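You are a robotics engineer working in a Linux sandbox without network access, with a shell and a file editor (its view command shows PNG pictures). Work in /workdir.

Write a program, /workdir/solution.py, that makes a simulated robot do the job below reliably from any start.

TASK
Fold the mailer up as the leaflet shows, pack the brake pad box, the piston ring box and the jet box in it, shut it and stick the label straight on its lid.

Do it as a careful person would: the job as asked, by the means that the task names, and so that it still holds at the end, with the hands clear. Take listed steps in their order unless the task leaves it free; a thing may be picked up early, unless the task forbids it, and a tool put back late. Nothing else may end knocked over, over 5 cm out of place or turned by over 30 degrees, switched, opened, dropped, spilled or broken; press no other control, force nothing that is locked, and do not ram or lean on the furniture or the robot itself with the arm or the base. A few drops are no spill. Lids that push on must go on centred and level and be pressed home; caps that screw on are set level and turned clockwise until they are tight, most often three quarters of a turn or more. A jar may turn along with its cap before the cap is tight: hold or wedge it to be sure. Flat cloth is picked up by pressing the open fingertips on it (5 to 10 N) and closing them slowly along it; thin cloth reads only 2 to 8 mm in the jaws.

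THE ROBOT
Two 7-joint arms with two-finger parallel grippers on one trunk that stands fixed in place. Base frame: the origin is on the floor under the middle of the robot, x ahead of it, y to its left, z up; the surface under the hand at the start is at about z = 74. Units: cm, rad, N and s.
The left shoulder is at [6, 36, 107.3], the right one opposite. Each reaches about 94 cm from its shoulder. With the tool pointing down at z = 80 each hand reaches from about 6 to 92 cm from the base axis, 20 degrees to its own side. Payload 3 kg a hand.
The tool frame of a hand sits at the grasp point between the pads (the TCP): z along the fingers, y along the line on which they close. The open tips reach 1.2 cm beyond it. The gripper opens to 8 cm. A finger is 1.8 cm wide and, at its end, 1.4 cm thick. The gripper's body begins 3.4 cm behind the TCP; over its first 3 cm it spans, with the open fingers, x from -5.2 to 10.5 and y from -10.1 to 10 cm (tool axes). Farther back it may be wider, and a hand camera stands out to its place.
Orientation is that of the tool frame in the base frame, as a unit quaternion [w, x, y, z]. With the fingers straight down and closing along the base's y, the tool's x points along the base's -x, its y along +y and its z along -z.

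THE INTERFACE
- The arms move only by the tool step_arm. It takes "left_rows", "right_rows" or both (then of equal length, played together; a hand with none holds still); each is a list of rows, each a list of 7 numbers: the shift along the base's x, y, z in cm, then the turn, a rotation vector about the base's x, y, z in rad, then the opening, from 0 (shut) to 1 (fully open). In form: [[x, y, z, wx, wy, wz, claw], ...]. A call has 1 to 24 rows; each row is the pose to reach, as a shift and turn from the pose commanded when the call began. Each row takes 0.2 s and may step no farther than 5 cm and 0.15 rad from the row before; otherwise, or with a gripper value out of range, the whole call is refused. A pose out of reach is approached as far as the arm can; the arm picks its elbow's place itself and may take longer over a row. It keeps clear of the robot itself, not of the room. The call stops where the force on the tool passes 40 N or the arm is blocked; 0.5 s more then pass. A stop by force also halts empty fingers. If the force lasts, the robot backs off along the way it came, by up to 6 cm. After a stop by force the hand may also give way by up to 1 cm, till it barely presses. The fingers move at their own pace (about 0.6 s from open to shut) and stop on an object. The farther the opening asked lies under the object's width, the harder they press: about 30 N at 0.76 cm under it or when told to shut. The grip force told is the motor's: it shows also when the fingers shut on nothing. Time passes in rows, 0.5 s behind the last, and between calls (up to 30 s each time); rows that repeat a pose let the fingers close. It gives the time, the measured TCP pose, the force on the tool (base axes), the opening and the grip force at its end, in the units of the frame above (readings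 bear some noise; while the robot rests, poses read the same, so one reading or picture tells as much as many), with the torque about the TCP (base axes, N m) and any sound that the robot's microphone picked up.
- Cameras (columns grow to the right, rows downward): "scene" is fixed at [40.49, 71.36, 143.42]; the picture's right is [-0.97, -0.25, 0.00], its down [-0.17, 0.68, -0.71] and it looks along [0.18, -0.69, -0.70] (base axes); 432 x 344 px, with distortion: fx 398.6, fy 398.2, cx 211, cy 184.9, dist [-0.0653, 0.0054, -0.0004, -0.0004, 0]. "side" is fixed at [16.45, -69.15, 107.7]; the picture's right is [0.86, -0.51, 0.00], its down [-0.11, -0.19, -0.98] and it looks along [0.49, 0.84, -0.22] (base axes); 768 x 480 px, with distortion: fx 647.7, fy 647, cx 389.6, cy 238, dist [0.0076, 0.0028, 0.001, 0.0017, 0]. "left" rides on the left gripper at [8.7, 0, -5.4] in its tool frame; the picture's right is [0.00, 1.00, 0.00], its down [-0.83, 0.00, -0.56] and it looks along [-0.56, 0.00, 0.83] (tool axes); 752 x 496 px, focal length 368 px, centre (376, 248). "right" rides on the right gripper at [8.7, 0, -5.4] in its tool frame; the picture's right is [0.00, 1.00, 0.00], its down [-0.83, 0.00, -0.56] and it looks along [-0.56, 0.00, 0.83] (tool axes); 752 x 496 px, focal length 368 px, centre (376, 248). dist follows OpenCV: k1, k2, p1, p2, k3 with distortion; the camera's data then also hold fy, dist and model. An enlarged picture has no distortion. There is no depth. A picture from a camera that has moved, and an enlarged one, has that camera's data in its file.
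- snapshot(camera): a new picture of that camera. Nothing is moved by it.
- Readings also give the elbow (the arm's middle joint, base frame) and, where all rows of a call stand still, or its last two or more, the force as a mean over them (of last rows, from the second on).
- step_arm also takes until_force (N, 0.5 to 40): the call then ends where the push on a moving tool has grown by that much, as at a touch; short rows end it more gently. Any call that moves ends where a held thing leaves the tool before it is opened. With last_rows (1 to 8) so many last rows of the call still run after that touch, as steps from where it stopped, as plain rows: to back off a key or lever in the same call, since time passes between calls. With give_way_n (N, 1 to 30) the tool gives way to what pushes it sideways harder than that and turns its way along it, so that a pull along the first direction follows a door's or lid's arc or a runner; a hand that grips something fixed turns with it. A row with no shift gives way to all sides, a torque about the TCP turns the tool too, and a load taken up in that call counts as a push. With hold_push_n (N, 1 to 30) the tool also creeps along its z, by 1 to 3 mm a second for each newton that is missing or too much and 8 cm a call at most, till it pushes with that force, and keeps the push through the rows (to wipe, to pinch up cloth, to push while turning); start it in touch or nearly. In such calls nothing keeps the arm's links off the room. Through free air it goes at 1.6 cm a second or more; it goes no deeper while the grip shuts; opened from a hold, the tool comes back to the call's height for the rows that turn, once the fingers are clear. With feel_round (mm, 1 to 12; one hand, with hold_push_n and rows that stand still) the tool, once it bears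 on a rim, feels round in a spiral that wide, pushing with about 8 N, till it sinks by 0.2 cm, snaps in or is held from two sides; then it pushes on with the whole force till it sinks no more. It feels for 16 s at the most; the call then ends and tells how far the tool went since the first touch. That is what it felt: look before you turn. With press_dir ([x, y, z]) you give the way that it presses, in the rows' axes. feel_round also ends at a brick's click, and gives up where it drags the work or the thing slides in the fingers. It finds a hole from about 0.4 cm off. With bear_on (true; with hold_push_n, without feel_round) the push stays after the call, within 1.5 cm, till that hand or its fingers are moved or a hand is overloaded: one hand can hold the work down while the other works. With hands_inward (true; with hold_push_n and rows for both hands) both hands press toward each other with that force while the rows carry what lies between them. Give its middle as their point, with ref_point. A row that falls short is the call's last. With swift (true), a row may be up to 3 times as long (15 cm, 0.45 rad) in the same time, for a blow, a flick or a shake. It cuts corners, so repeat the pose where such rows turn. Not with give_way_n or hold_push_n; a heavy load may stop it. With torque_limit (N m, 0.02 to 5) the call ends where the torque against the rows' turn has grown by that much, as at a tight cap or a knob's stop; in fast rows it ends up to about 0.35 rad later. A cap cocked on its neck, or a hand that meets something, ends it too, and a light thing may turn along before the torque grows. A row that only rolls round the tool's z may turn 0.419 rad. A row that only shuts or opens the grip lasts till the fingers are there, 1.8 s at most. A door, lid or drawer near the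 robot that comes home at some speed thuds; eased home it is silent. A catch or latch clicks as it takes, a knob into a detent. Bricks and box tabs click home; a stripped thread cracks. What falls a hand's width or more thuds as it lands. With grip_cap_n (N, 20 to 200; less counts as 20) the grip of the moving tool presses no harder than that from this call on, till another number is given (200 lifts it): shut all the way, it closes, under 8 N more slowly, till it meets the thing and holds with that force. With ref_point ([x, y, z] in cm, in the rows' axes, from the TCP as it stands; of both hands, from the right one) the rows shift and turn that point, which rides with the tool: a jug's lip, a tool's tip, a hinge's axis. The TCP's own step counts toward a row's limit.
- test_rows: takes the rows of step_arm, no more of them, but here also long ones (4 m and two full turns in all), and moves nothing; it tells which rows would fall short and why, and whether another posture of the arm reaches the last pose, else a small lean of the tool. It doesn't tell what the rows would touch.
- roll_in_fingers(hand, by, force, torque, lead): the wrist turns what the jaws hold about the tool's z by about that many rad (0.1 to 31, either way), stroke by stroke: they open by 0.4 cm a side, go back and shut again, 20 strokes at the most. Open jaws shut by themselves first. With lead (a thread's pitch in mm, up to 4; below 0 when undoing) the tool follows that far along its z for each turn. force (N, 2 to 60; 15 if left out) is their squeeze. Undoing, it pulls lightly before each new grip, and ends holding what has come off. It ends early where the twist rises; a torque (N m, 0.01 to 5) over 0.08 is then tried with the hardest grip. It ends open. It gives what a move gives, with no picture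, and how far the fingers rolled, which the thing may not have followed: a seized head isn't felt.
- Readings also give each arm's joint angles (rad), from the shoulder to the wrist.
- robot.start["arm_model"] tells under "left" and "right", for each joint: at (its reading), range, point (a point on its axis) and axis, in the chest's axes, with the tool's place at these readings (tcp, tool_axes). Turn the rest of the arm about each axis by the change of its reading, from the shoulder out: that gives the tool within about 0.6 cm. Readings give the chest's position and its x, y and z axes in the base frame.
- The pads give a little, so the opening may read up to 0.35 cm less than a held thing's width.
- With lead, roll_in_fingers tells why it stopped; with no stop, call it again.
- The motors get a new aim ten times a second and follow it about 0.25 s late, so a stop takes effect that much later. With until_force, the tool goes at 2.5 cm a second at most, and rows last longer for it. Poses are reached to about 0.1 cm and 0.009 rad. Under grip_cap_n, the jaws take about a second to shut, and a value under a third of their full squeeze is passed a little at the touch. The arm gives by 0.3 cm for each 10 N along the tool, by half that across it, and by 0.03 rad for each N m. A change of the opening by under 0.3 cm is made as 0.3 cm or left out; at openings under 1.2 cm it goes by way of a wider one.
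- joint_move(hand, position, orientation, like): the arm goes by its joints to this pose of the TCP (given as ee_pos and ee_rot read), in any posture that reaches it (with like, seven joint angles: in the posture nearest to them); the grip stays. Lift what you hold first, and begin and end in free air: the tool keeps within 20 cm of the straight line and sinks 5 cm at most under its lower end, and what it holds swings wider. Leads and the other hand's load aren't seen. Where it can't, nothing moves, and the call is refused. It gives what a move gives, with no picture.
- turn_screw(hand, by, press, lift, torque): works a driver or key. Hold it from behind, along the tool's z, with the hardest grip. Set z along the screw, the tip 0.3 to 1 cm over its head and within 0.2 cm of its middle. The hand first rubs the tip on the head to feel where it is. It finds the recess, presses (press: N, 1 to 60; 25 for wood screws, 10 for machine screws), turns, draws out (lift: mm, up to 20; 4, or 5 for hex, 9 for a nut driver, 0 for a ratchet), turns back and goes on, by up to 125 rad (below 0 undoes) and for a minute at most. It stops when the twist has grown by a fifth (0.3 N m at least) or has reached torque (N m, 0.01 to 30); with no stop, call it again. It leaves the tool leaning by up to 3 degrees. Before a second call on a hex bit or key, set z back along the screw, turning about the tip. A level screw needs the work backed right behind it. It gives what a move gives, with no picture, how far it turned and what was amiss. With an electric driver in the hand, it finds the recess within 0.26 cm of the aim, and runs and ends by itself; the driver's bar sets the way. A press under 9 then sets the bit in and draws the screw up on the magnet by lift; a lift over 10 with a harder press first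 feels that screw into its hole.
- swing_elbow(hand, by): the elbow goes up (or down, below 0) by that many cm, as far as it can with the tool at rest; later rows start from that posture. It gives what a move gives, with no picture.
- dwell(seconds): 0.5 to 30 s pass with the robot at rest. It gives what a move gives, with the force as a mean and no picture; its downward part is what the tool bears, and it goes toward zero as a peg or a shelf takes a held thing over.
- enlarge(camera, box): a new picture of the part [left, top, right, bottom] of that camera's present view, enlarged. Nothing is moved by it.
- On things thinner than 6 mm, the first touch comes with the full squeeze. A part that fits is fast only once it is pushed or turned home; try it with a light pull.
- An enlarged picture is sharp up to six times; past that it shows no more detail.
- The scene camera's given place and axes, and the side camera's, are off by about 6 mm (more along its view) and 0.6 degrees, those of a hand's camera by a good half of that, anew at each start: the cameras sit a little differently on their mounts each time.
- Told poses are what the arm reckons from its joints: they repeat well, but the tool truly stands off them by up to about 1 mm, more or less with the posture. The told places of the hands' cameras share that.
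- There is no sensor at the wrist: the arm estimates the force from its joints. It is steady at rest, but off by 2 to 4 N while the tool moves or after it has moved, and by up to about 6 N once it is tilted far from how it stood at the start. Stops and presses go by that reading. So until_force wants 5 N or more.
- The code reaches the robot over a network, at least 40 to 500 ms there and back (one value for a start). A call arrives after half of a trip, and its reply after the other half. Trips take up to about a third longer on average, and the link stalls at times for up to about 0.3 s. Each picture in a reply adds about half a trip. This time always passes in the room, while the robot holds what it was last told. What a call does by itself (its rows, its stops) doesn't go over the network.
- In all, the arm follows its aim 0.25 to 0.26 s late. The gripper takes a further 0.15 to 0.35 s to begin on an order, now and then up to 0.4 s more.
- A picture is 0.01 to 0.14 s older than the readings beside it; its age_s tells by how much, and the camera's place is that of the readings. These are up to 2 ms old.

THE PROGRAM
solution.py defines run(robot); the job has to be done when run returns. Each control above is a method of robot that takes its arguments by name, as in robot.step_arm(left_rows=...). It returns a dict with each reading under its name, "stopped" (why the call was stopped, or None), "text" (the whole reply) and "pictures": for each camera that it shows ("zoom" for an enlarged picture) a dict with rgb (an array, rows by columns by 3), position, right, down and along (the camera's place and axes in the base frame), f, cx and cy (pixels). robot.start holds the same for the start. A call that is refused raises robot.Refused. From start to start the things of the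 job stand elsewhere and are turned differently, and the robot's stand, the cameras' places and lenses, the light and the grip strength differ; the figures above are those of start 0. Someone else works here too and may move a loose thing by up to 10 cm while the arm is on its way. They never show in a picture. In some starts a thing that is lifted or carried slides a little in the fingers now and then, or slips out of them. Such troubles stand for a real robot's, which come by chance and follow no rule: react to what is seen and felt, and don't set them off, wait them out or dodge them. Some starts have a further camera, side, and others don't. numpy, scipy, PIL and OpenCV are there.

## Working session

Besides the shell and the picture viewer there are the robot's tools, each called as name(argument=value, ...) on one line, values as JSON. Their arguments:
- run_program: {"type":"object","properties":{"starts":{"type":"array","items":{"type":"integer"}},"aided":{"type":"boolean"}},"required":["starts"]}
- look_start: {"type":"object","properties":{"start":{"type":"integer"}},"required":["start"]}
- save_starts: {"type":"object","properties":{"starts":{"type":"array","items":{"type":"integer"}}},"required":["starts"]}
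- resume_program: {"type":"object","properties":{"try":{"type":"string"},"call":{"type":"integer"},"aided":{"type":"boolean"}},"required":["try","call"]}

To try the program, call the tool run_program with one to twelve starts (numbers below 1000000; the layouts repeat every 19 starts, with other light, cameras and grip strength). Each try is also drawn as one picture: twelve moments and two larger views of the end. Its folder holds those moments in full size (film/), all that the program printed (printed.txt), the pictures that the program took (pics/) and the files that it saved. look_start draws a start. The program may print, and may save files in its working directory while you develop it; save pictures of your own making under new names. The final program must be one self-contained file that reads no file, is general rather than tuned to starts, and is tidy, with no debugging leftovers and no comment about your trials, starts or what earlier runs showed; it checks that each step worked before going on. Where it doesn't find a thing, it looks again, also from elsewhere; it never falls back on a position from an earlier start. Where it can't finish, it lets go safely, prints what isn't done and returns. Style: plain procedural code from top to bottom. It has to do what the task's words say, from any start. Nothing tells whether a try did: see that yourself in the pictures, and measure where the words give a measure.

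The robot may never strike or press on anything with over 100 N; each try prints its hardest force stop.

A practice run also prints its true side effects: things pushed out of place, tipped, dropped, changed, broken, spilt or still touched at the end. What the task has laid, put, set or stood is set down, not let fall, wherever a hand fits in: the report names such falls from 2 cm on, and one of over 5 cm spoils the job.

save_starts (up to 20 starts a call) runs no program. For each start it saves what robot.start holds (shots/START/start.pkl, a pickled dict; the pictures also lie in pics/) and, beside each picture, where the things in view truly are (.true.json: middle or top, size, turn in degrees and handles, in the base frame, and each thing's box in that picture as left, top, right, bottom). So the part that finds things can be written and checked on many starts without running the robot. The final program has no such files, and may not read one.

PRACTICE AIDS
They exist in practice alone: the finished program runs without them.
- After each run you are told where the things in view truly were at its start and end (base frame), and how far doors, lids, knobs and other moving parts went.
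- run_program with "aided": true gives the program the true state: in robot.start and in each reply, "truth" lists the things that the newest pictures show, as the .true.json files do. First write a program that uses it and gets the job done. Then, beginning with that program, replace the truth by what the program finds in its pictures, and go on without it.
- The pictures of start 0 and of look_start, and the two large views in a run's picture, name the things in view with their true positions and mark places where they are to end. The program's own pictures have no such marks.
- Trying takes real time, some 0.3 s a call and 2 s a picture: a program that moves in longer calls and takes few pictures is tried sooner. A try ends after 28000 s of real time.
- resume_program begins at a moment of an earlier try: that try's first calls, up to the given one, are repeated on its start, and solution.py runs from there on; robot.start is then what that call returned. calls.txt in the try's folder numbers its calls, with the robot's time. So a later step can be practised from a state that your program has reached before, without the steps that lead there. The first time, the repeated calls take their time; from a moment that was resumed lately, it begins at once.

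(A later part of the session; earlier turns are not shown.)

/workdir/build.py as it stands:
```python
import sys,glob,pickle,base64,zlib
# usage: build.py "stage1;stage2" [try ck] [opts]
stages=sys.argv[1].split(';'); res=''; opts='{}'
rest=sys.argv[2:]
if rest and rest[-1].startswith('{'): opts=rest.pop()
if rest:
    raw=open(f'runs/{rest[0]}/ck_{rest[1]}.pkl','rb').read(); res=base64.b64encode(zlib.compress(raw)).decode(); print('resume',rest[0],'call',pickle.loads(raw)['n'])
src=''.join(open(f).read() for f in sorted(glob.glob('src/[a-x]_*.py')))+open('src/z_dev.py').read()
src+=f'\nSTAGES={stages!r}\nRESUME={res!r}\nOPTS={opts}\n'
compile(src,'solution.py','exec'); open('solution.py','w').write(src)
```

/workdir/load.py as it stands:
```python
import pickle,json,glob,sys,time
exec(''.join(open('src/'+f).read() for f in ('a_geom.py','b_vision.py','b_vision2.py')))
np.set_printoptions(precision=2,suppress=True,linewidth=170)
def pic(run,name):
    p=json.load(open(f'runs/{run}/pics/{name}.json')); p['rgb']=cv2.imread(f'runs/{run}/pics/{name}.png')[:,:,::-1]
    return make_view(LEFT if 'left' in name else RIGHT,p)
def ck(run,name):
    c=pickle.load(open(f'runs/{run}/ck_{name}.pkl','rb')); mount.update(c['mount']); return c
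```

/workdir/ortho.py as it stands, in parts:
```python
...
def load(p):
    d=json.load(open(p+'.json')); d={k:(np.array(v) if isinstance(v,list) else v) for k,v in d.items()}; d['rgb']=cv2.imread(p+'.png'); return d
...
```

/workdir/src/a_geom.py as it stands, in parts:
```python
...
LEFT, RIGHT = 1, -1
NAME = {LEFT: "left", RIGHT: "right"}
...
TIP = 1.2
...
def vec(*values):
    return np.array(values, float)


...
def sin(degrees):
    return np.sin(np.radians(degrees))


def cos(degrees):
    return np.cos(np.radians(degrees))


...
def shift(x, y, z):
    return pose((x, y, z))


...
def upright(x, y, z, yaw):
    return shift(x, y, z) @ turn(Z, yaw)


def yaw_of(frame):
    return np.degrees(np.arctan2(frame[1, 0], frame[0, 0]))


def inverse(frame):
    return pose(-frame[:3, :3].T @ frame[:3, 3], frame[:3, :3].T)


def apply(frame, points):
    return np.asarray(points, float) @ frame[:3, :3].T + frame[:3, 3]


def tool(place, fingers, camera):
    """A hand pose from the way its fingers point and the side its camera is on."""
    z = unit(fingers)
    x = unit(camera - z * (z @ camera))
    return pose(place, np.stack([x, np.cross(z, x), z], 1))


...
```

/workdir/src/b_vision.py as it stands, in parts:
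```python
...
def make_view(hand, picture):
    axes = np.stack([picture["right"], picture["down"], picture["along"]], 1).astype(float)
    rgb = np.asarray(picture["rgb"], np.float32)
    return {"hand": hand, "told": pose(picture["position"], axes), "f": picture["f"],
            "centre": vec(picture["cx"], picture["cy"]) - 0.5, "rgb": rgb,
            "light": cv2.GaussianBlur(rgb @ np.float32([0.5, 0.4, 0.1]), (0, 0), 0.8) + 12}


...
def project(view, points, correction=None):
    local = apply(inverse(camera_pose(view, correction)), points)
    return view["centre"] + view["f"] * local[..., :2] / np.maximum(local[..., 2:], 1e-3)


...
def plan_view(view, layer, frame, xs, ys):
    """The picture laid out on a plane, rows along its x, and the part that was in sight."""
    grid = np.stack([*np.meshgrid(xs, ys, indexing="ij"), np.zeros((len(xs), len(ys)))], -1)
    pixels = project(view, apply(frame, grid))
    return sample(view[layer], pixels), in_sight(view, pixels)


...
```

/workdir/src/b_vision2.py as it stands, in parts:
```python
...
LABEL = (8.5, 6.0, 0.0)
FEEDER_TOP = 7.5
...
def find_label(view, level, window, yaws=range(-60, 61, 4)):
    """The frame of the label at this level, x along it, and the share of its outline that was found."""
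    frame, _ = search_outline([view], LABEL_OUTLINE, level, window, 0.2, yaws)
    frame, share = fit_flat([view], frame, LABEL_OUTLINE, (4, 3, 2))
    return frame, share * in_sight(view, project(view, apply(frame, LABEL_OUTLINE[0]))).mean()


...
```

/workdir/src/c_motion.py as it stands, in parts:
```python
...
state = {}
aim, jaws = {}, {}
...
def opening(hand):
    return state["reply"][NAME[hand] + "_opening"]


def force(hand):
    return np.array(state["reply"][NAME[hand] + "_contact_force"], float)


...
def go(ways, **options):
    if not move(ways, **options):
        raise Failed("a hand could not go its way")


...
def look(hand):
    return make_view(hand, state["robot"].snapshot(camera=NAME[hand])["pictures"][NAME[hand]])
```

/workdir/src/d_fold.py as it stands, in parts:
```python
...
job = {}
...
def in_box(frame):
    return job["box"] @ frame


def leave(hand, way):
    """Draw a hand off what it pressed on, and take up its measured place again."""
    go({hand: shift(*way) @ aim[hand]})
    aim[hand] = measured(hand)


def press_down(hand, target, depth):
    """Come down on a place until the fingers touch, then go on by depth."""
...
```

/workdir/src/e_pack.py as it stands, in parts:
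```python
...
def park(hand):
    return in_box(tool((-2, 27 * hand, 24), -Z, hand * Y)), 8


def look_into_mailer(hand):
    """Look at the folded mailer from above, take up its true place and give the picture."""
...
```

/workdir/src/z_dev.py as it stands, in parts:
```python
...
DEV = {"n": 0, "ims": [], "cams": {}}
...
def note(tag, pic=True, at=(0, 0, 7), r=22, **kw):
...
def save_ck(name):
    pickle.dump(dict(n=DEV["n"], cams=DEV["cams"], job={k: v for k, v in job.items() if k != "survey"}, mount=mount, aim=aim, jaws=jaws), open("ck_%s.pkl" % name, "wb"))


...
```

View /workdir/runs/045_start0/m0.jpg

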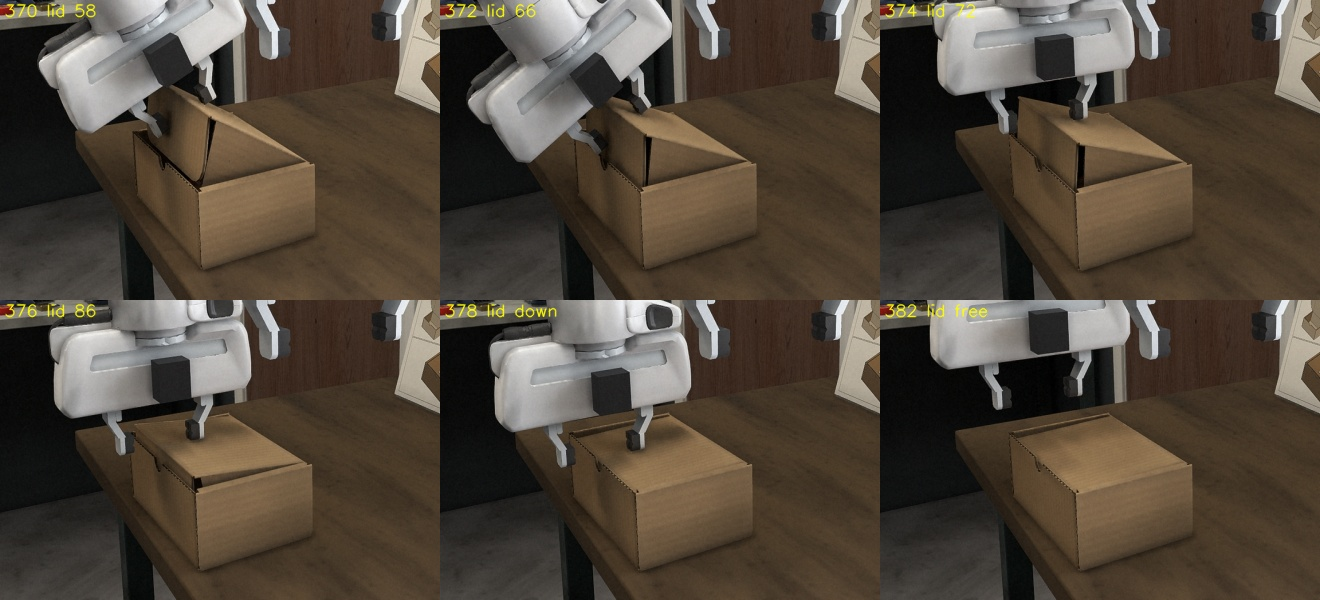

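```bash
cd /workdir && cat > src/x_exp.py <<'E'


def save_view(v, name):
    pickle.dump(dict(view=v, mount=dict(mount), box=job["box"], truth=DEV.get("truth")), open(name + ".pkl", "wb"))
    cv2.imwrite(name + ".jpg", v["rgb"][:, :, ::-1].astype(np.uint8))


def peek(hand, at, r, name):
    v = look(hand); u = project(v, at); d = np.linalg.norm(at - v["told"][:3, 3]); s = r * v["f"] / d; save_view(v, name)
    o = state["robot"].enlarge(camera=NAME[hand], box=[int(max(0, u[0] - s)), int(max(0, u[1] - s * .66)), int(min(752, u[0] + s)), int(min(496, u[1] + s * .66))])
    cv2.imwrite(name + "z.jpg", cv2.resize(np.ascontiguousarray(o["pictures"]["zoom"]["rgb"][:, :, ::-1]), (752, 496)))
    print(name, [t for t in o.get("truth", []) if "label" in t["name"]])


def label_views():
    L = upright(71.1, -24.0, 81.5, -17)
    go({LEFT: [shift(0, 0, 8) @ aim[LEFT], park(LEFT)]})
    go({RIGHT: L @ tool((-1, 0, 13), -Z, -X)})
    peek(RIGHT, L[:3, 3], 9, "lv0")
    go({RIGHT: L @ tool((-8, 0, 2), (sin(35), 0, -cos(35)), -X)})
    peek(RIGHT, L[:3, 3], 9, "lv1")
    go({RIGHT: L @ tool((-1, 0, 13), -Z, -X)})
    go({RIGHT: L @ tool((-4, -9, 6), (0, sin(25), -cos(25)), -Y)})
    peek(RIGHT, L[:3, 3], 9, "lv2")
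    go({RIGHT: L @ tool((-4, -9, 16), -Z, -Y)})
    go({LEFT: in_box(tool((-4, 2, 30), (-sin(10), 0, -cos(10)), -X))})
    peek(LEFT, job["box"][:3, 3] + 7 * Z, 14, "lv3")
E
python3 build.py "label_views" 045_start0 push_lid_downLEFT "{'cam':'side'}"
```

```text
resume 045_start0 call 382
```

resume_program(try="045_start0", call=382, aided=true)

```text
start 0: the program ran to its end; ended at 758 s after 16 calls; force stops 0; side effects: none; picture: runs/046_start0/film.png
truly, at the start (base frame, cm): mailer middle [49.4, 1.0, 74.1], turned -87.0 degrees; brake pad box middle [58.8, 34.4, 74.9], turned -2.0 degrees; mailer inside top [49.8, 1.0, 74.3], turned -87.0 degrees; piston ring box middle [67.0, 32.9, 74.8], turned -112.0 degrees; jet box middle [69.6, 21.7, 74.8], turned -85.0 degrees; label middle [71.1, -24.0, 81.5], turned -107.0 degrees; label feeder middle [75.0, -25.2, 77.7], turned -107.0 degrees; mailer right back ear middle [59.6, -10.7, 74.1], turned to 0.0 degrees (shut 90.0, open 0.0); mailer right lid wing middle [69.3, -9.3, 74.1], turned to 0.0 degrees (shut 90.0, open 0.0); mailer right wall top middle [50.3, -16.3, 74.1], turned to 0.0 degrees (shut 90.0, open 0.0); mailer right outer wall middle [50.1, -12.4, 74.1], turned to 0.0 degrees (shut 90.0, open 0.0); mailer right inner wall middle [50.6, -20.1, 74.1], turned to 0.0 degrees (shut 90.0, open 0.0); mailer left inner wall middle [48.2, 22.0, 74.1], turned to 0.0 degrees (shut 90.0, open 0.0); mailer back wall middle [59.1, 1.5, 74.1], turned to -0.0 degrees (shut 90.0, open 0.0); mailer left wall top middle [48.4, 18.2, 74.1], turned to 0.0 degrees (shut 90.0, open 0.0); mailer lid middle [68.6, 2.0, 74.1], turned to -0.0 degrees (shut 90.0, open 0.0)
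truly, at the end (base frame, cm): mailer middle [43.3, 1.9, 74.1], turned -88.0 degrees; brake pad box middle [43.2, 5.3, 75.2], turned -88.0 degrees; label middle [71.1, -24.0, 81.5], turned -107.0 degrees; label feeder middle [75.0, -25.2, 77.7], turned -107.0 degrees; mailer lid middle [43.4, 1.9, 81.0], turned to 91.5 degrees (shut 90.0, open 0.0); green bowl gasket middle [69.5, -40.5, 75.6], turned -90.0 degrees; mailer left wall top middle [42.9, 11.4, 81.3], turned to 81.2 degrees (shut 90.0, open 0.0); washed float bowl middle [58.0, -40.5, 75.8], turned -90.0 degrees; gasket rest middle [69.5, -40.5, 74.7], turned -90.0 degrees; mailer right wall top middle [43.7, -7.6, 81.3], turned to 82.0 degrees (shut 90.0, open 0.0); mailer front wall middle [37.1, 1.6, 77.7], turned to 89.4 degrees (shut 90.0, open 0.0); mailer tuck flap middle [37.5, 1.7, 77.6], turned to 88.1 degrees (shut 90.0, open 0.0); mailer left lid wing middle [43.1, 10.0, 78.4], turned to 103.2 degrees (shut 90.0, open 0.0); mailer left inner wall middle [42.9, 11.0, 77.9], turned to 98.2 degrees (shut 90.0, open 0.0); mailer left front ear middle [39.5, 11.3, 77.6], turned to 89.6 degrees (shut 90.0, open 0.0); mailer right lid wing middle [43.8, -6.2, 78.4], turned to 103.1 degrees (shut 90.0, open 0.0)
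truly, parts that move: mailer right back ear turns from 90 (shut) to 0 (open) degrees: 0 at the start, 0 to 0 on the way, 0 at the end; mailer right lid wing turns from 90 (shut) to 0 (open) degrees: 0 at the start, 0 to 103.5 on the way, 103.1 at the end; mailer right wall top turns from 90 (shut) to 0 (open) degrees: 0 at the start, 0 to 82 on the way, 82 at the end; mailer right outer wall turns from 90 (shut) to 0 (open) degrees: 0 at the start, 0 to 89.7 on the way, 89.7 at the end; mailer right inner wall turns from 90 (shut) to 0 (open) degrees: 0 at the start, 0 to 97.4 on the way, 97.4 at the end; mailer left inner wall turns from 90 (shut) to 0 (open) degrees: 0 at the start, 0 to 98.2 on the way, 98.2 at the end; mailer back wall turns from 90 (shut) to 0 (open) degrees: -0 at the start, -0 to 91.1 on the way, 91.1 at the end; mailer left wall top turns from 90 (shut) to 0 (open) degrees: 0 at the start, 0 to 81.2 on the way, 81.2 at the end
lv0 [{'name': 'label', 'centre': [71.1, -24.0, 81.5], 'size': [6.0, 8.5, 0.0], 'yaw': -107.0, 'tilt': 0, 'foot_top_z': [81.4, 81.6]}, {'name': 'label feeder', 'centre': [75.0, -25.2, 77.7], 'size': [12.0, 11.8, 7.5], 'yaw': -107.0, 'tilt': 0, 'foot_top_z': [74.0, 81.5]}]
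lv1 [{'name': 'label', 'centre': [71.1, -24.0, 81.5], 'size': [6.0, 8.5, 0.0], 'yaw': -107.0, 'tilt': 0, 'foot_top_z': [81.4, 81.6]}, {'name': 'label feeder', 'centre': [75.0, -25.2, 77.7], 'size': [12.0, 11.8, 7.5], 'yaw': -107.0, 'tilt': 0, 'foot_top_z': [74.0, 81.5]}]
lv2 [{'name': 'label', 'centre': [71.1, -24.0, 81.5], 'size': [6.0, 8.5, 0.0], 'yaw': -107.0, 'tilt': 0, 'foot_top_z': [81.4, 81.6]}, {'name': 'label feeder', 'centre': [75.0, -25.2, 77.7], 'size': [12.0, 11.8, 7.5], 'yaw': -107.0, 'tilt': 0, 'foot_top_z': [74.0, 81.5]}]
lv3 [{'name': 'label', 'centre': [71.1, -24.0, 81.5], 'size': [6.0, 8.5, 0.0], 'yaw': -107.0, 'tilt': 0, 'foot_top_z': [81.4, 81.6]}, {'name': 'label feeder', 'centre': [75.0, -25.2, 77.7], 'size': [12.0, 11.8, 7.5], 'yaw': -107.0, 'tilt': 0, 'foot_top_z': [74.0, 81.5]}]
```

```bash
cd /workdir && python3 - <<'E'
import cv2,numpy as np
I=[cv2.imread(f'runs/046_start0/{i}.jpg') for i in ('lv0z','lv1z','lv2z','lv3')]
cv2.imwrite('v/bv.jpg',np.vstack([np.hstack(I[:2]),np.hstack(I[2:])]))
E
```

```text
(no output)
```

View /workdir/v/bv.jpg

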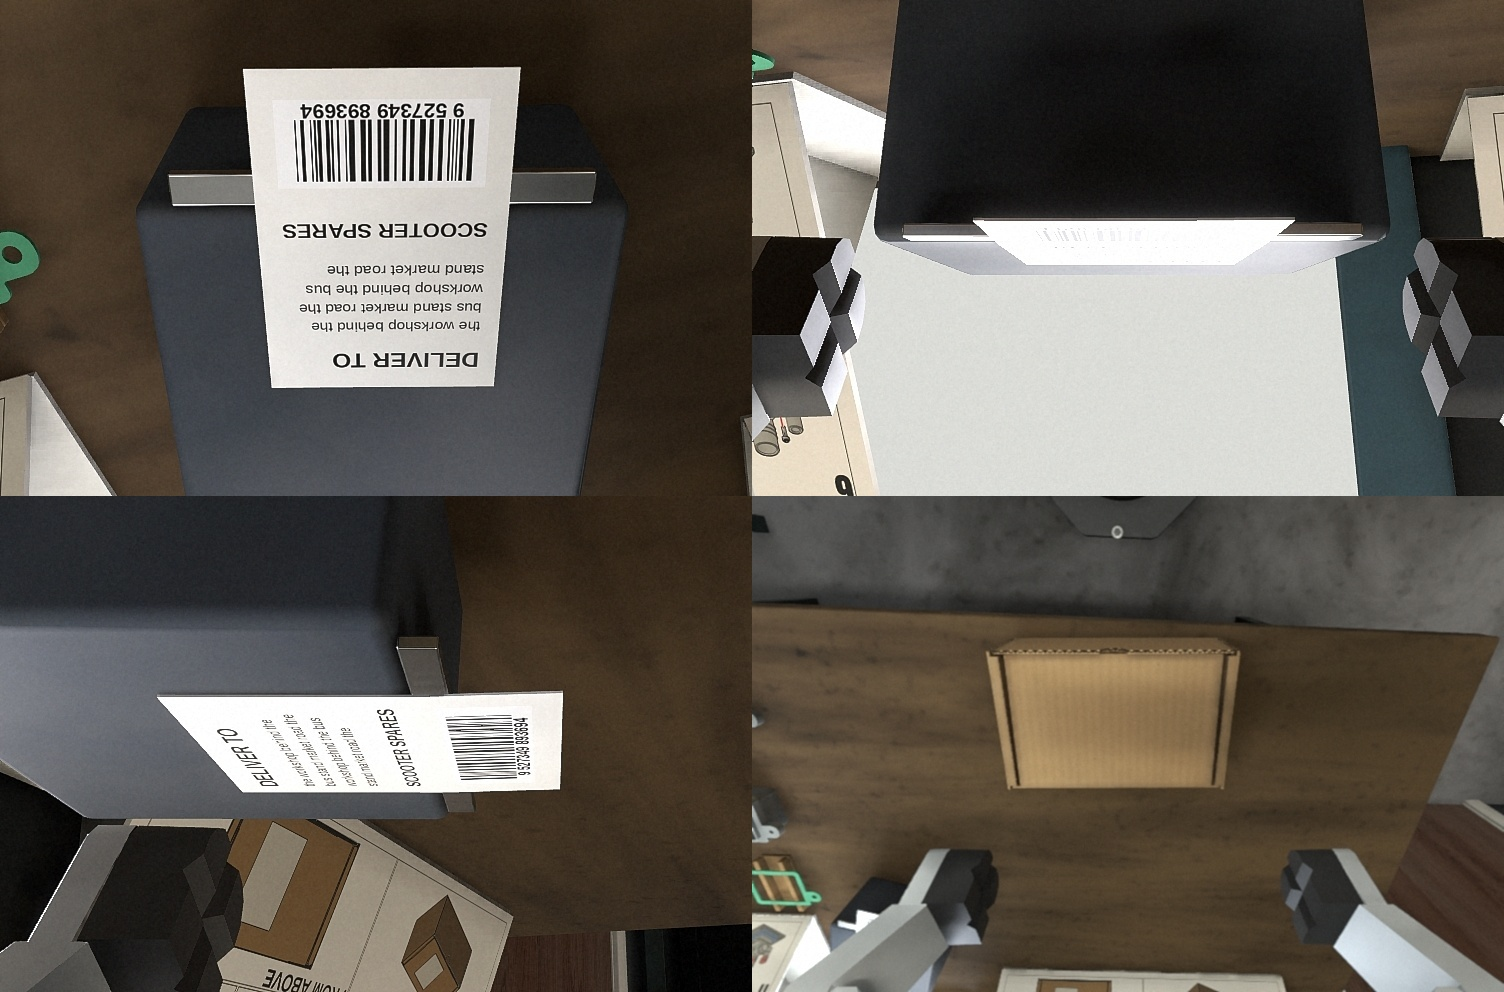

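```bash
cd /workdir && cat > src/g_label.py <<'E'


# ---------------------------------------------------------------- the label

PINCH, PITCH = 1.5, 30


def label_grip(tip, width=0.0, pitch=PITCH):
    """The right hand pointing along the label and a little down, with its lower pad's end at this point."""
    return tool(tip, (cos(pitch), 0, -sin(pitch)), -Y) @ shift(0, -width / 2, -TIP)


def look_at_label():
    level = job["box"][2, 3] + FEEDER_TOP
    go({RIGHT: (job["label"] @ tool((-2, 0, 16), -Z, -X), 8)})
    window = [(middle - 16, middle + 16) for middle in job["label"][:2, 3]]
    frame, share = find_label(look(RIGHT), level, window)
    note("label", pic=False, xy=frame[:2, 3], yaw=yaw_of(frame), share=share)
    job["label"] = frame


def take_label():
    """Get a finger under the label's free end, lift and pinch that end, and peel the label off."""
    def at(x, z, width):
        return job["label"] @ label_grip(vec(x - LABEL[0] / 2, 0, z), width), width

    go({RIGHT: [at(-4, 12, 4), at(-2, 1.5, 4), at(-1.5, -1.3, 4)]}, step=2)
    go({RIGHT: at(PINCH - 0.1, -1.3, 4)}, step=0.6)
    side("under")
    go({RIGHT: [at(PINCH - 0.1, -0.6, 4), at(PINCH + 0.15, 0.5, 4)]}, step=0.3)
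    side("lifted")
    go({RIGHT: [at(PINCH + 0.15, 0.5, width) for width in (3.5, 3, 2.5, 2, 1.5, 1, 0.5, 0, 0, 0)]})
    side("pinched")
    go({RIGHT: at(PINCH + 0.5, 2.0, 0)}, step=0.3)
    side("peel 2")
    go({RIGHT: at(PINCH + 1.0, 4.0, 0)}, step=0.3)
    side("peel 4")
    go({RIGHT: at(PINCH + 1.0, 9.0, 0)}, step=0.6)
    side("peel 9")
E
cat >> src/x_exp.py <<'E'


def side(tag, hand=LEFT, r=8):
    if not DEV.get("notes", True): return
    at = apply(aim[RIGHT], (0, 0, 3.5)) if DEV.get("at") is None else DEV["at"]
    v = look(hand); u = project(v, at); d = np.linalg.norm(at - v["told"][:3, 3]); s = r * v["f"] / d
    b = [int(np.clip(u[0] - s, 0, 700)), int(np.clip(u[1] - s * .68, 0, 450)), int(np.clip(u[0] + s, 50, 752)), int(np.clip(u[1] + s * .68, 40, 496))]
    o = state["robot"].enlarge(camera=NAME[hand], box=b); save_ck(str(DEV["n"]))
    t = [t for t in o.get("truth", []) if t["name"] == "label"]
    print("[%d]" % DEV["n"], tag, [(k["centre"], k["yaw"], k["tilt"], k["foot_top_z"]) for k in t], np.round(force(LEFT)), np.round(force(RIGHT)), opening(RIGHT), np.round(aim[RIGHT][:3, 3], 1))
    im = cv2.resize(np.ascontiguousarray(o["pictures"]["zoom"]["rgb"][::-1, ::-1, ::-1]), (440, 300), interpolation=cv2.INTER_AREA)
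    cv2.putText(im, "%d %s" % (DEV["n"], tag), (4, 16), 0, 0.55, (0, 255, 255), 1, cv2.LINE_AA)
    DEV["ims"].append(im); k = (len(DEV["ims"]) - 1) // 9; I = DEV["ims"][k * 9:]; I = I + [I[0] * 0] * (-len(I) % 3)
    cv2.imwrite("m%d.jpg" % k, np.vstack([np.hstack(I[i:i + 3]) for i in range(0, len(I), 3)]))


def watch_label():
    job["label"] = upright(71.1, -24.0, 81.5, -17)
    go({LEFT: [shift(0, 0, 8) @ aim[LEFT], park(LEFT)]})
    go({LEFT: job["label"] @ tool((-2, 27, 4), (0, -cos(40), -sin(40)), Y)})
E
python3 build.py "watch_label;look_at_label;take_label;arms" 045_start0 push_lid_downLEFT "{'cam':'side'}"
```

```text
resume 045_start0 call 382
```

resume_program(try="045_start0", call=382, aided=true)

```text
start 0: the program ran to its end; ended at 768 s after 26 calls; force stops 0; side effects: parcel label is still touched; picture: runs/047_start0/film.png
truly, at the start (base frame, cm): mailer middle [49.4, 1.0, 74.1], turned -87.0 degrees; brake pad box middle [58.8, 34.4, 74.9], turned -2.0 degrees; mailer inside top [49.8, 1.0, 74.3], turned -87.0 degrees; piston ring box middle [67.0, 32.9, 74.8], turned -112.0 degrees; jet box middle [69.6, 21.7, 74.8], turned -85.0 degrees; label middle [71.1, -24.0, 81.5], turned -107.0 degrees; label feeder middle [75.0, -25.2, 77.7], turned -107.0 degrees; mailer right back ear middle [59.6, -10.7, 74.1], turned to 0.0 degrees (shut 90.0, open 0.0); mailer right lid wing middle [69.3, -9.3, 74.1], turned to 0.0 degrees (shut 90.0, open 0.0); mailer right wall top middle [50.3, -16.3, 74.1], turned to 0.0 degrees (shut 90.0, open 0.0); mailer right outer wall middle [50.1, -12.4, 74.1], turned to 0.0 degrees (shut 90.0, open 0.0); mailer right inner wall middle [50.6, -20.1, 74.1], turned to 0.0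 degrees (shut 90.0, open 0.0); mailer left inner wall middle [48.2, 22.0, 74.1], turned to 0.0 degrees (shut 90.0, open 0.0); mailer back wall middle [59.1, 1.5, 74.1], turned to -0.0 degrees (shut 90.0, open 0.0); mailer left wall top middle [48.4, 18.2, 74.1], turned to 0.0 degrees (shut 90.0, open 0.0); mailer lid middle [68.6, 2.0, 74.1], turned to -0.0 degrees (shut 90.0, open 0.0)
truly, at the end (base frame, cm): mailer middle [43.3, 1.9, 74.1], turned -88.0 degrees; label middle [71.3, -24.1, 88.7], turned -107.0 degrees; mailer leaflet middle [92.6, 7.0, 88.5], turned -90.0 degrees; label feeder middle [75.0, -25.2, 77.7], turned -107.0 degrees; green bowl gasket middle [69.5, -40.5, 75.6], turned -90.0 degrees; gasket rest middle [69.5, -40.5, 74.7], turned -90.0 degrees; washed float bowl middle [58.0, -40.5, 75.8], turned -90.0 degrees; mailer back wall middle [49.4, 2.2, 77.7], turned to 90.7 degrees (shut 90.0, open 0.0); mailer right back ear middle [47.1, -7.4, 77.5], turned to 89.6 degrees (shut 90.0, open 0.0); mailer right wall top middle [43.7, -7.6, 81.3], turned to 82.0 degrees (shut 90.0, open 0.0); mailer right outer wall middle [43.8, -7.9, 77.7], turned to 89.7 degrees (shut 90.0, open 0.0); washed carburettor body middle [45.6, -40.5, 78.1], turned -90.0 degrees; mailer right inner wall middle [43.7, -7.2, 77.8], turned to 97.4 degrees (shut 90.0, open 0.0); mailer lid middle [43.4, 1.9, 81.0], turned to 91.5 degrees (shut 90.0, open 0.0); mailer left wall top middle [42.9, 11.4, 81.3], turned to 81.2 degrees (shut 90.0, open 0.0); mailer left inner wall middle [42.9, 11.0, 77.9], turned to 98.2 degrees (shut 90.0, open 0.0)
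truly, parts that move: mailer right back ear turns from 90 (shut) to 0 (open) degrees: 0 at the start, 0 to 89.6 on the way, 89.6 at the end; mailer right lid wing turns from 90 (shut) to 0 (open) degrees: 0 at the start, 0 to 103.1 on the way, 103.1 at the end; mailer right wall top turns from 90 (shut) to 0 (open) degrees: 0 at the start, 0 to 82 on the way, 82 at the end; mailer right outer wall turns from 90 (shut) to 0 (open) degrees: 0 at the start, 0 to 89.7 on the way, 89.7 at the end; mailer right inner wall turns from 90 (shut) to 0 (open) degrees: 0 at the start, 0 to 97.4 on the way, 97.4 at the end; mailer left inner wall turns from 90 (shut) to 0 (open) degrees: 0 at the start, 0 to 98.2 on the way, 98.2 at the end; mailer back wall turns from 90 (shut) to 0 (open) degrees: -0 at the start, -0 to 90.7 on the way, 90.7 at the end; mailer left wall top turns from 90 (shut) to 0 (open) degrees: 0 at the start, 0 to 81.2 on the way, 81.2 at the end
[388] label: B=91 Lw=103 Lt=81 lid=92 Ri=97 Ro=90 Rt=82 M=[ 0.2  0.4  0.1 -0.3  0. ] | L[ 1  0 -2] 7.99 R[ 2 -1 -1] 7.96 xy=[ 70.9 -23.9] yaw=-16.98 share=1.0
[393] under [([71.1, -24.0, 81.5], -107.0, 0, [81.4, 81.6])] [ 1.  0. -3.] [-0.  2.  0.] 3.96 [ 68.2 -23.1  82.5]
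[396] lifted [([71.2, -24.0, 82.1], -107.0, 0, [81.5, 82.7])] [ 1.  1. -2.] [1. 0. 1.] 3.96 [ 68.4 -23.1  84.3]
[399] pinched [([70.8, -23.9, 83.0], -107.0, 32, [81.5, 84.5])] [ 1.  1. -2.] [ 2. -1.  9.] 0.04 [ 67.5 -22.8  82.6]
[402] peel 2 [([71.4, -24.1, 82.8], -107.0, 16, [81.5, 84.1])] [ 1.  1. -2.] [1. 2. 2.] 0.04 [ 67.8 -22.9  84.1]
[405] peel 4 [([71.4, -24.1, 83.8], -107.0, 34, [81.5, 86.2])] [ 1.  1. -3.] [-0.  1.  0.] 0.04 [ 68.3 -23.1  86.1]
[408] peel 9 [([71.3, -24.1, 88.7], -107.0, 37, [86.3, 91.2])] [ 2.  2. -2.] [ 0. -1.  1.] 0.04 [ 68.3 -23.1  91.1]
 l j[0.39, 1.17, -0.26, 0.91, 1.16, 1.37, -2.02] e[ 37  26 112] f[ 2  2 -2] r j[0.82, 0.45, -0.6, 2.09, -2.13, 0.39, 1.12] e[ 23 -24 133] f[ 0 -1  1]
```

View /workdir/runs/047_start0/m0.jpg

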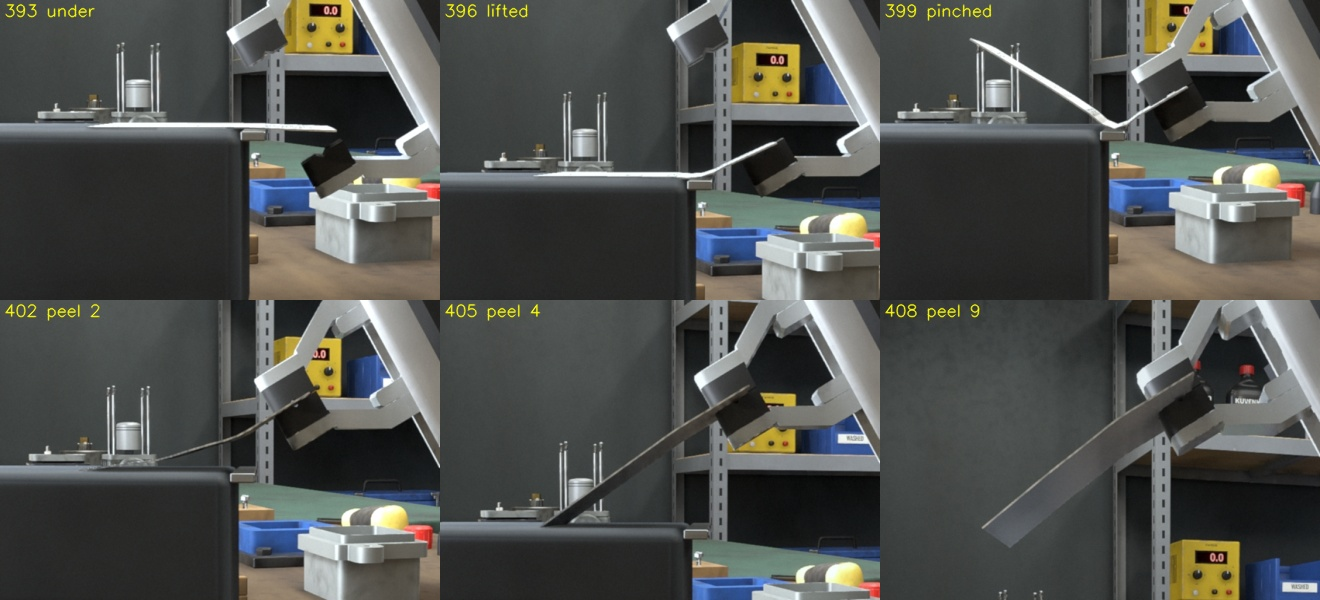

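```bash
cd /workdir && python3 - <<'E'
s=open('src/g_label.py').read()
i=s.index('    go({RIGHT: at(PINCH - 0.1, -1.3, 4)}')
s=s[:i]+'''    go({RIGHT: at(PINCH, -1.3, 4)}, step=0.6)
    go({RIGHT: [at(PINCH, -0.6, 4), at(PINCH + 0.25, 0.9, 4)]}, step=0.3)
    go({RIGHT: [at(PINCH + 0.25, 0.9, width) for width in (3.5, 3, 2.5, 2, 1.5, 1, 0.5, 0, 0, 0)]})
    side("pinched")
    go({RIGHT: at(PINCH + 1.2, 4.5, 0)}, step=0.3)
    go({RIGHT: at(PINCH + 1.2, 12.0, 0)}, step=1.5)


def label_place():
    return in_box(shift(0.1, -2, 7.15))


def on_label(x, width):
    """The left hand with both fingertips on the label, leaning away from the right hand."""
    return label_place() @ tool((x, 0, 0), (-sin(8), 0, -cos(8)), X) @ shift(0, 0, -TIP), width


def lay_label():
    def at(x, z, width=0):
        return label_place() @ label_grip(vec(x + PINCH - LABEL[0] / 2, 0, z), width), width

    go({RIGHT: [at(1.3, 13), at(1.3, 6)]}, step=2.5)
    side("over")
    go({RIGHT: at(1.3, 4.0)}, step=0.4)
    side("touch")
    go({RIGHT: [at(0.7, 2.9), at(0.2, 1.5)]}, step=0.3)
    side("laid")
    spot, width = on_label(3.0, 1.5)
    go({LEFT: [(in_box(tool((10, 14, 22), -Z, X + Y)), width), shift(0, 0, 8) @ spot @ shift(3, 0, 0), shift(0, 0, 2) @ spot]})
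    press_down(LEFT, spot, 0.2)
    side("pinned")
    go({RIGHT: [at(0.2, 1.5, width) for width in (0.5, 1, 1.5, 2, 2, 2)]})
    side("opened")
    go({RIGHT: at(-1.0, 1.5, 2)}, step=0.15)
    side("back 1")
    go({RIGHT: at(-4, 1.5, 2)}, step=0.3)
    side("back 4")
    go({RIGHT: [at(-6, 6, 2), park(RIGHT)]})
    leave(LEFT, (0, 0, 3))
    side("free")
'''
open('src/g_label.py','w').write(s)
s=open('src/x_exp.py').read()
s=s.replace('''    v = look(hand); u = project(v, at); d =''','''    if DEV.get("at") is not None:
        note(tag, at=(0, -2, 8), r=10); t = DEV["truth"].get("label")
        if t: print("   label", np.round(apply(inverse(job["box"]), t["centre"]), 1), t["yaw"], t["tilt"], t["foot_top_z"], {k: t[k] for k in t if k not in ("centre", "yaw", "tilt", "foot_top_z", "name", "size", "box")})
        return
    v = look(hand); u = project(v, at); d =''')
s+='''

def before_lay():
    go({LEFT: park(LEFT)}); look_into_mailer(LEFT); go({LEFT: park(LEFT)}); DEV["at"] = 1
'''
open('src/x_exp.py','w').write(s)
E
python3 build.py "watch_label;look_at_label;take_label;before_lay;lay_label;arms" 045_start0 push_lid_downLEFT "{'cam':'side'}"
```

```text
resume 045_start0 call 382
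```

resume_program(try="045_start0", call=382, aided=true)

```text
start 0: the program ran to its end; ended at 801 s after 38 calls; force stops 0; side effects: parcel label is still touched; picture: runs/048_start0/film.png
truly, at the start (base frame, cm): mailer middle [49.4, 1.0, 74.1], turned -87.0 degrees; brake pad box middle [58.8, 34.4, 74.9], turned -2.0 degrees; mailer inside top [49.8, 1.0, 74.3], turned -87.0 degrees; piston ring box middle [67.0, 32.9, 74.8], turned -112.0 degrees; jet box middle [69.6, 21.7, 74.8], turned -85.0 degrees; label middle [71.1, -24.0, 81.5], turned -107.0 degrees; label feeder middle [75.0, -25.2, 77.7], turned -107.0 degrees; mailer right back ear middle [59.6, -10.7, 74.1], turned to 0.0 degrees (shut 90.0, open 0.0); mailer right lid wing middle [69.3, -9.3, 74.1], turned to 0.0 degrees (shut 90.0, open 0.0); mailer right wall top middle [50.3, -16.3, 74.1], turned to 0.0 degrees (shut 90.0, open 0.0); mailer right outer wall middle [50.1, -12.4, 74.1], turned to 0.0 degrees (shut 90.0, open 0.0); mailer right inner wall middle [50.6, -20.1, 74.1], turned to 0.0 degrees (shut 90.0, open 0.0); mailer left inner wall middle [48.2, 22.0, 74.1], turned to 0.0 degrees (shut 90.0, open 0.0); mailer back wall middle [59.1, 1.5, 74.1], turned to -0.0 degrees (shut 90.0, open 0.0); mailer left wall top middle [48.4, 18.2, 74.1], turned to 0.0 degrees (shut 90.0, open 0.0); mailer lid middle [68.6, 2.0, 74.1], turned to -0.0 degrees (shut 90.0, open 0.0)
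truly, at the end (base frame, cm): mailer middle [43.2, 1.9, 74.1], turned -88.0 degrees; label middle [43.6, -0.1, 81.3], turned -88.0 degrees; mailer lid middle [43.3, 1.9, 81.0], turned to 91.5 degrees (shut 90.0, open 0.0); mailer back wall middle [49.3, 2.1, 77.7], turned to 90.7 degrees (shut 90.0, open 0.0); mailer right lid wing middle [43.7, -6.2, 78.4], turned to 103.1 degrees (shut 90.0, open 0.0); mailer right wall top middle [43.6, -7.6, 81.3], turned to 82.0 degrees (shut 90.0, open 0.0); mailer right inner wall middle [43.6, -7.3, 77.8], turned to 97.4 degrees (shut 90.0, open 0.0); mailer right outer wall middle [43.6, -8.0, 77.7], turned to 89.7 degrees (shut 90.0, open 0.0); mailer tuck flap middle [37.4, 1.6, 77.6], turned to 88.1 degrees (shut 90.0, open 0.0); mailer front wall middle [37.0, 1.6, 77.7], turned to 89.4 degrees (shut 90.0, open 0.0); mailer right front ear middle [40.2, -7.8, 77.6], turned to 89.6 degrees (shut 90.0, open 0.0); mailer left lid wing middle [43.0, 10.0, 78.4], turned to 103.2 degrees (shut 90.0, open 0.0); mailer left wall top middle [42.8, 11.4, 81.3], turned to 81.2 degrees (shut 90.0, open 0.0); mailer left inner wall middle [42.8, 11.0, 77.9], turned to 98.1 degrees (shut 90.0, open 0.0); mailer left outer wall middle [42.8, 11.7, 77.7], turned to 89.7 degrees (shut 90.0, open 0.0); label feeder middle [75.0, -25.2, 77.7], turned -107.0 degrees
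truly, parts that move: mailer right back ear turns from 90 (shut) to 0 (open) degrees: 0 at the start, 0 to 89.6 on the way, 89.6 at the end; mailer right lid wing turns from 90 (shut) to 0 (open) degrees: 0 at the start, 0 to 103.1 on the way, 103.1 at the end; mailer right wall top turns from 90 (shut) to 0 (open) degrees: 0 at the start, 0 to 82 on the way, 82 at the end; mailer right outer wall turns from 90 (shut) to 0 (open) degrees: 0 at the start, 0 to 89.7 on the way, 89.7 at the end; mailer right inner wall turns from 90 (shut) to 0 (open) degrees: 0 at the start, 0 to 97.4 on the way, 97.4 at the end; mailer left inner wall turns from 90 (shut) to 0 (open) degrees: 0 at the start, 0 to 98.2 on the way, 98.1 at the end; mailer back wall turns from 90 (shut) to 0 (open) degrees: -0 at the start, -0 to 90.8 on the way, 90.7 at the end; mailer left wall top turns from 90 (shut) to 0 (open) degrees: 0 at the start, 0 to 81.2 on the way, 81.2 at the end
[388] label: B=91 Lw=103 Lt=81 lid=92 Ri=97 Ro=90 Rt=82 M=[ 0.2  0.4  0.1 -0.3  0. ] | L[ 0  1 -2] 7.99 R[ 2 -1  0] 7.96 xy=[ 71.  -23.9] yaw=-16.95 share=1.0
[395] pinched [([71.3, -24.1, 82.3], -107.0, 0, [81.5, 83.1])] [-0.  1. -2.] [-1.  0.  2.] 0.02 [ 67.6 -22.9  83. ]
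[403] over: B=91 F=89 Li=98 Lw=103 Lo=90 Lt=81 lid=92 Ri=97 Rw=103 Ro=90 Rt=82 flap=88 M=[-0.1 -0.1  0.1 -0.3  0. ] | L[ 1  0 -2] 7.99 R[0 1 2] 0.04
   label [ 1.1 -2.1 11.3] -88.0 35 [82.9, 87.7] {}
[405] touch: B=91 F=89 Li=98 Lw=103 Lo=90 Lt=81 lid=92 Ri=97 Rw=103 Ro=90 Rt=82 flap=88 M=[-0.1 -0.1  0.1 -0.3  0. ] | L[ 1  0 -2] 7.99 R[2 0 2] 0.04
   label [ 1.3 -2.   9.5] -88.0 31 [81.4, 85.7] {}
[407] laid: B=91 F=89 Li=98 Lw=103 Lo=90 Lt=81 lid=92 Ri=97 Rw=103 Ro=90 Rt=82 flap=88 M=[-0.1 -0.1  0.1 -0.3  0. ] | L[ 1  0 -2] 7.99 R[2 0 1] 0.04
   label [ 0.6 -2.1  8.3] -88.0 5 [81.3, 83.2] {}
[412] pinned: B=91 F=89 Li=98 Lw=103 Lo=90 Lt=81 lid=92 Ri=97 Rw=103 Ro=90 Rt=82 flap=88 M=[-0.2 -0.1  0.1 -0.3  0. ] | L[1 2 3] 1.48 R[0 1 1] 0.04
   label [ 0.5 -2.1  8.2] -88.0 10 [81.2, 83.2] {}
[414] opened: B=91 F=89 Li=98 Lw=103 Lo=90 Lt=81 lid=92 Ri=97 Rw=103 Ro=90 Rt=82 flap=88 M=[-0.2 -0.1  0.1 -0.3  0. ] | L[1 2 4] 1.49 R[0 0 1] 2.03
   label [ 0.7 -2.   8.2] -88.0 2 [81.1, 83.3] {}
[416] back 1: B=91 F=89 Li=98 Lw=103 Lo=90 Lt=81 lid=92 Ri=97 Rw=103 Ro=90 Rt=82 flap=88 M=[-0.2 -0.1  0.1 -0.3  0. ] | L[0 2 4] 1.49 R[1 1 0] 2.03
   label [ 0.2 -2.1  7.3] -88.0 2 [81.1, 81.5] {}
[418] back 4: B=91 F=89 Li=98 Lw=103 Lo=90 Lt=81 lid=92 Ri=97 Rw=103 Ro=90 Rt=82 flap=88 M=[-0.2 -0.1  0.1 -0.3  0. ] | L[1 2 4] 1.49 R[1 0 1] 2.03
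   label [ 0.2 -2.1  7.3] -88.0 2 [81.1, 81.5] {}
  #419  right hand out of reach, approached as far as the arm can: row 3 (row 3: the arm would meet the other arm; short by 2.2 cm and 0.087 rad)
FAILED in lay_label a hand could not go its way [1257, 543]
[420] failed: B=91 F=89 Li=98 Lw=103 Lo=90 Lt=81 lid=92 Rfe=90 Ri=97 Rw=103 Ro=90 Rt=82 flap=88 M=[-0.2 -0.1  0.1 -0.3  0. ] | L[1 1 4] 1.49 R[0 0 2] 7.99
```

View /workdir/runs/048_start0/m0.jpg

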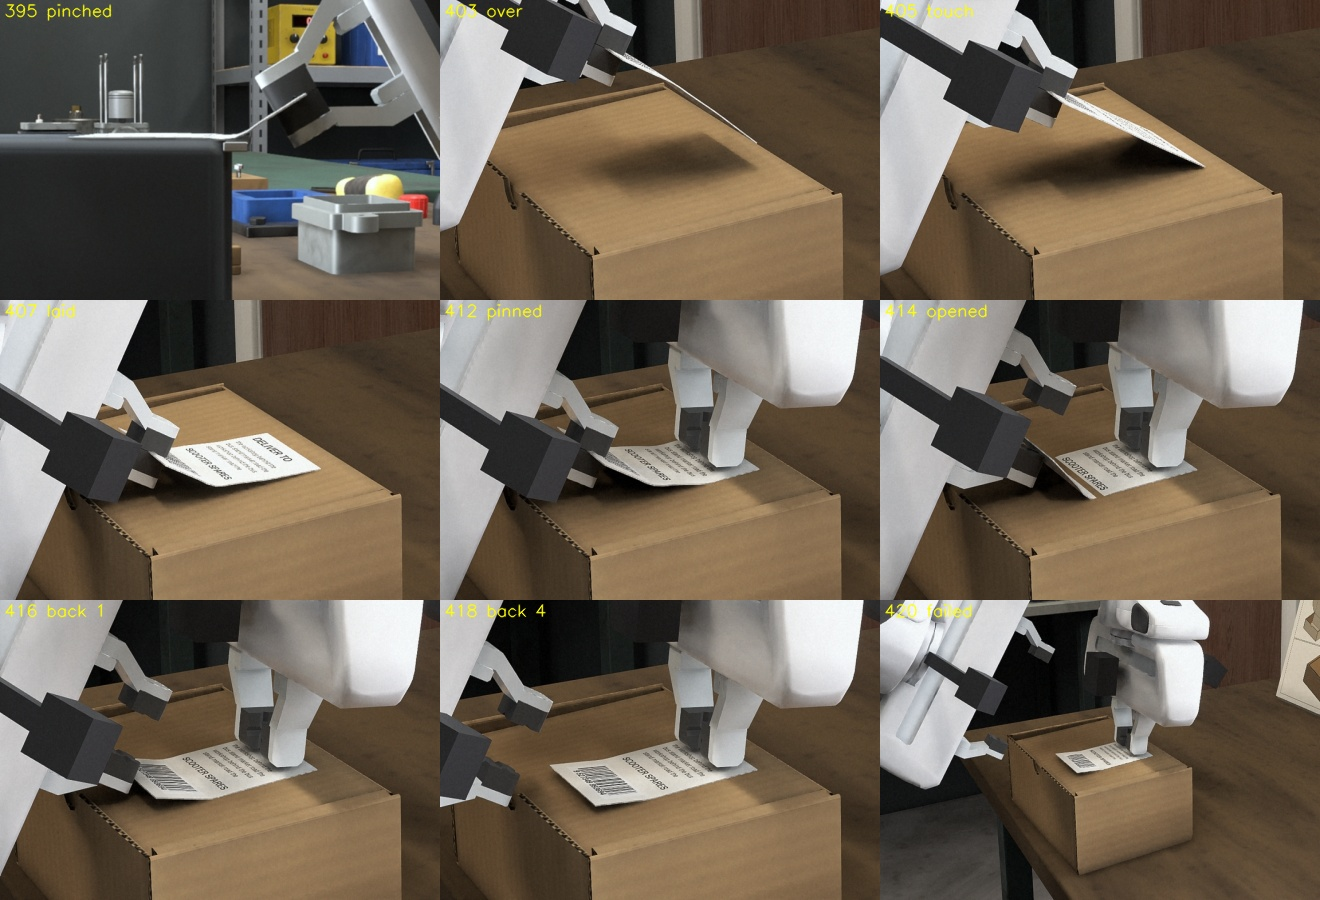

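```bash
cd /workdir && cat > t_left.py <<'E'
exec(open('load.py').read())
L=pickle.load(open('lay.pkl','rb')); SH={1:3,3:8,6:4,10:7,11:7,12:8,13:6,18:6}
for s in range(19):
    d=L[s]; e=min((25.6,30.7,35.6,40.6),key=lambda k:abs(k-d['edge'])); y0=d['M'][1,3]
    v=make_view(LEFT,pickle.load(open(f'shots/{s}/start.pkl','rb'))['pictures']['left'])
    xs,ys=np.arange(e+2,e+45,.5),np.arange(y0+15,y0+70,.2)
    rgb,seen=plan_view(v,'rgb',shift(0,0,74),xs,ys); br=np.log((rgb[...,0]+8)/(rgb[...,2]+8))
    w=(br>0.25)*1.0; ok=seen.mean(1)>0.5
    d2=cv2.GaussianBlur(br,(0,0),1.5); drop=((d2[:,:-6]-d2[:,6:]).clip(-.4,.4)*(seen[:,:-6]&seen[:,6:])).sum(0)
    yl=ys[drop.argmax()+3]; print(s,e,'y0 %.1f left %.1f rel %.1f after shift %.1f'%(y0,yl,yl-y0,yl-y0-SH.get(s,0)), 'yaw %.0f'%yaw_of(d['M']), 'dist %.1f'%(d['M'][0,3]-e))
E
python3 t_left.py
```

```text
0 35.6 y0 1.0 left 39.2 rel 38.2 after shift 38.2 yaw 3 dist 13.8
1 35.6 y0 -10.3 left 23.9 rel 34.2 after shift 31.2 yaw -19 dist 11.5
2 30.7 y0 0.1 left 33.7 rel 33.6 after shift 33.6 yaw -9 dist 11.9
3 35.6 y0 -11.9 left 24.1 rel 36.0 after shift 28.0 yaw 18 dist 13.0
4 30.7 y0 4.1 left 39.1 rel 35.0 after shift 35.0 yaw -2 dist 15.1
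5 35.6 y0 -9.7 left 23.9 rel 33.6 after shift 33.6 yaw -17 dist 11.3
6 30.7 y0 0.9 left 34.3 rel 33.4 after shift 29.4 yaw -12 dist 17.7
7 40.6 y0 3.2 left 33.8 rel 30.6 after shift 30.6 yaw -10 dist 10.4
8 35.6 y0 -2.4 left 24.0 rel 26.4 after shift 26.4 yaw -10 dist 10.0
9 25.6 y0 14.7 left 39.5 rel 24.8 after shift 24.8 yaw -10 dist 10.8
10 30.7 y0 -5.6 left 29.0 rel 34.6 after shift 27.6 yaw 8 dist 12.5
11 25.6 y0 7.0 left 44.0 rel 37.0 after shift 30.0 yaw -9 dist 15.4
12 30.7 y0 -6.3 left 34.1 rel 40.4 after shift 32.4 yaw 6 dist 18.2
13 30.7 y0 -2.0 left 28.6 rel 30.6 after shift 24.6 yaw -18 dist 13.7
14 35.6 y0 -6.6 left 28.6 rel 35.2 after shift 35.2 yaw 7 dist 14.4
15 30.7 y0 6.8 left 34.4 rel 27.6 after shift 27.6 yaw -19 dist 12.5
16 25.6 y0 -6.9 left 23.9 rel 30.8 after shift 30.8 yaw -9 dist 14.9
17 25.6 y0 -2.2 left 34.0 rel 36.2 after shift 36.2 yaw 4 dist 15.5
18 25.6 y0 -1.9 left 29.3 rel 31.2 after shift 25.2 yaw -10 dist 10.7
```

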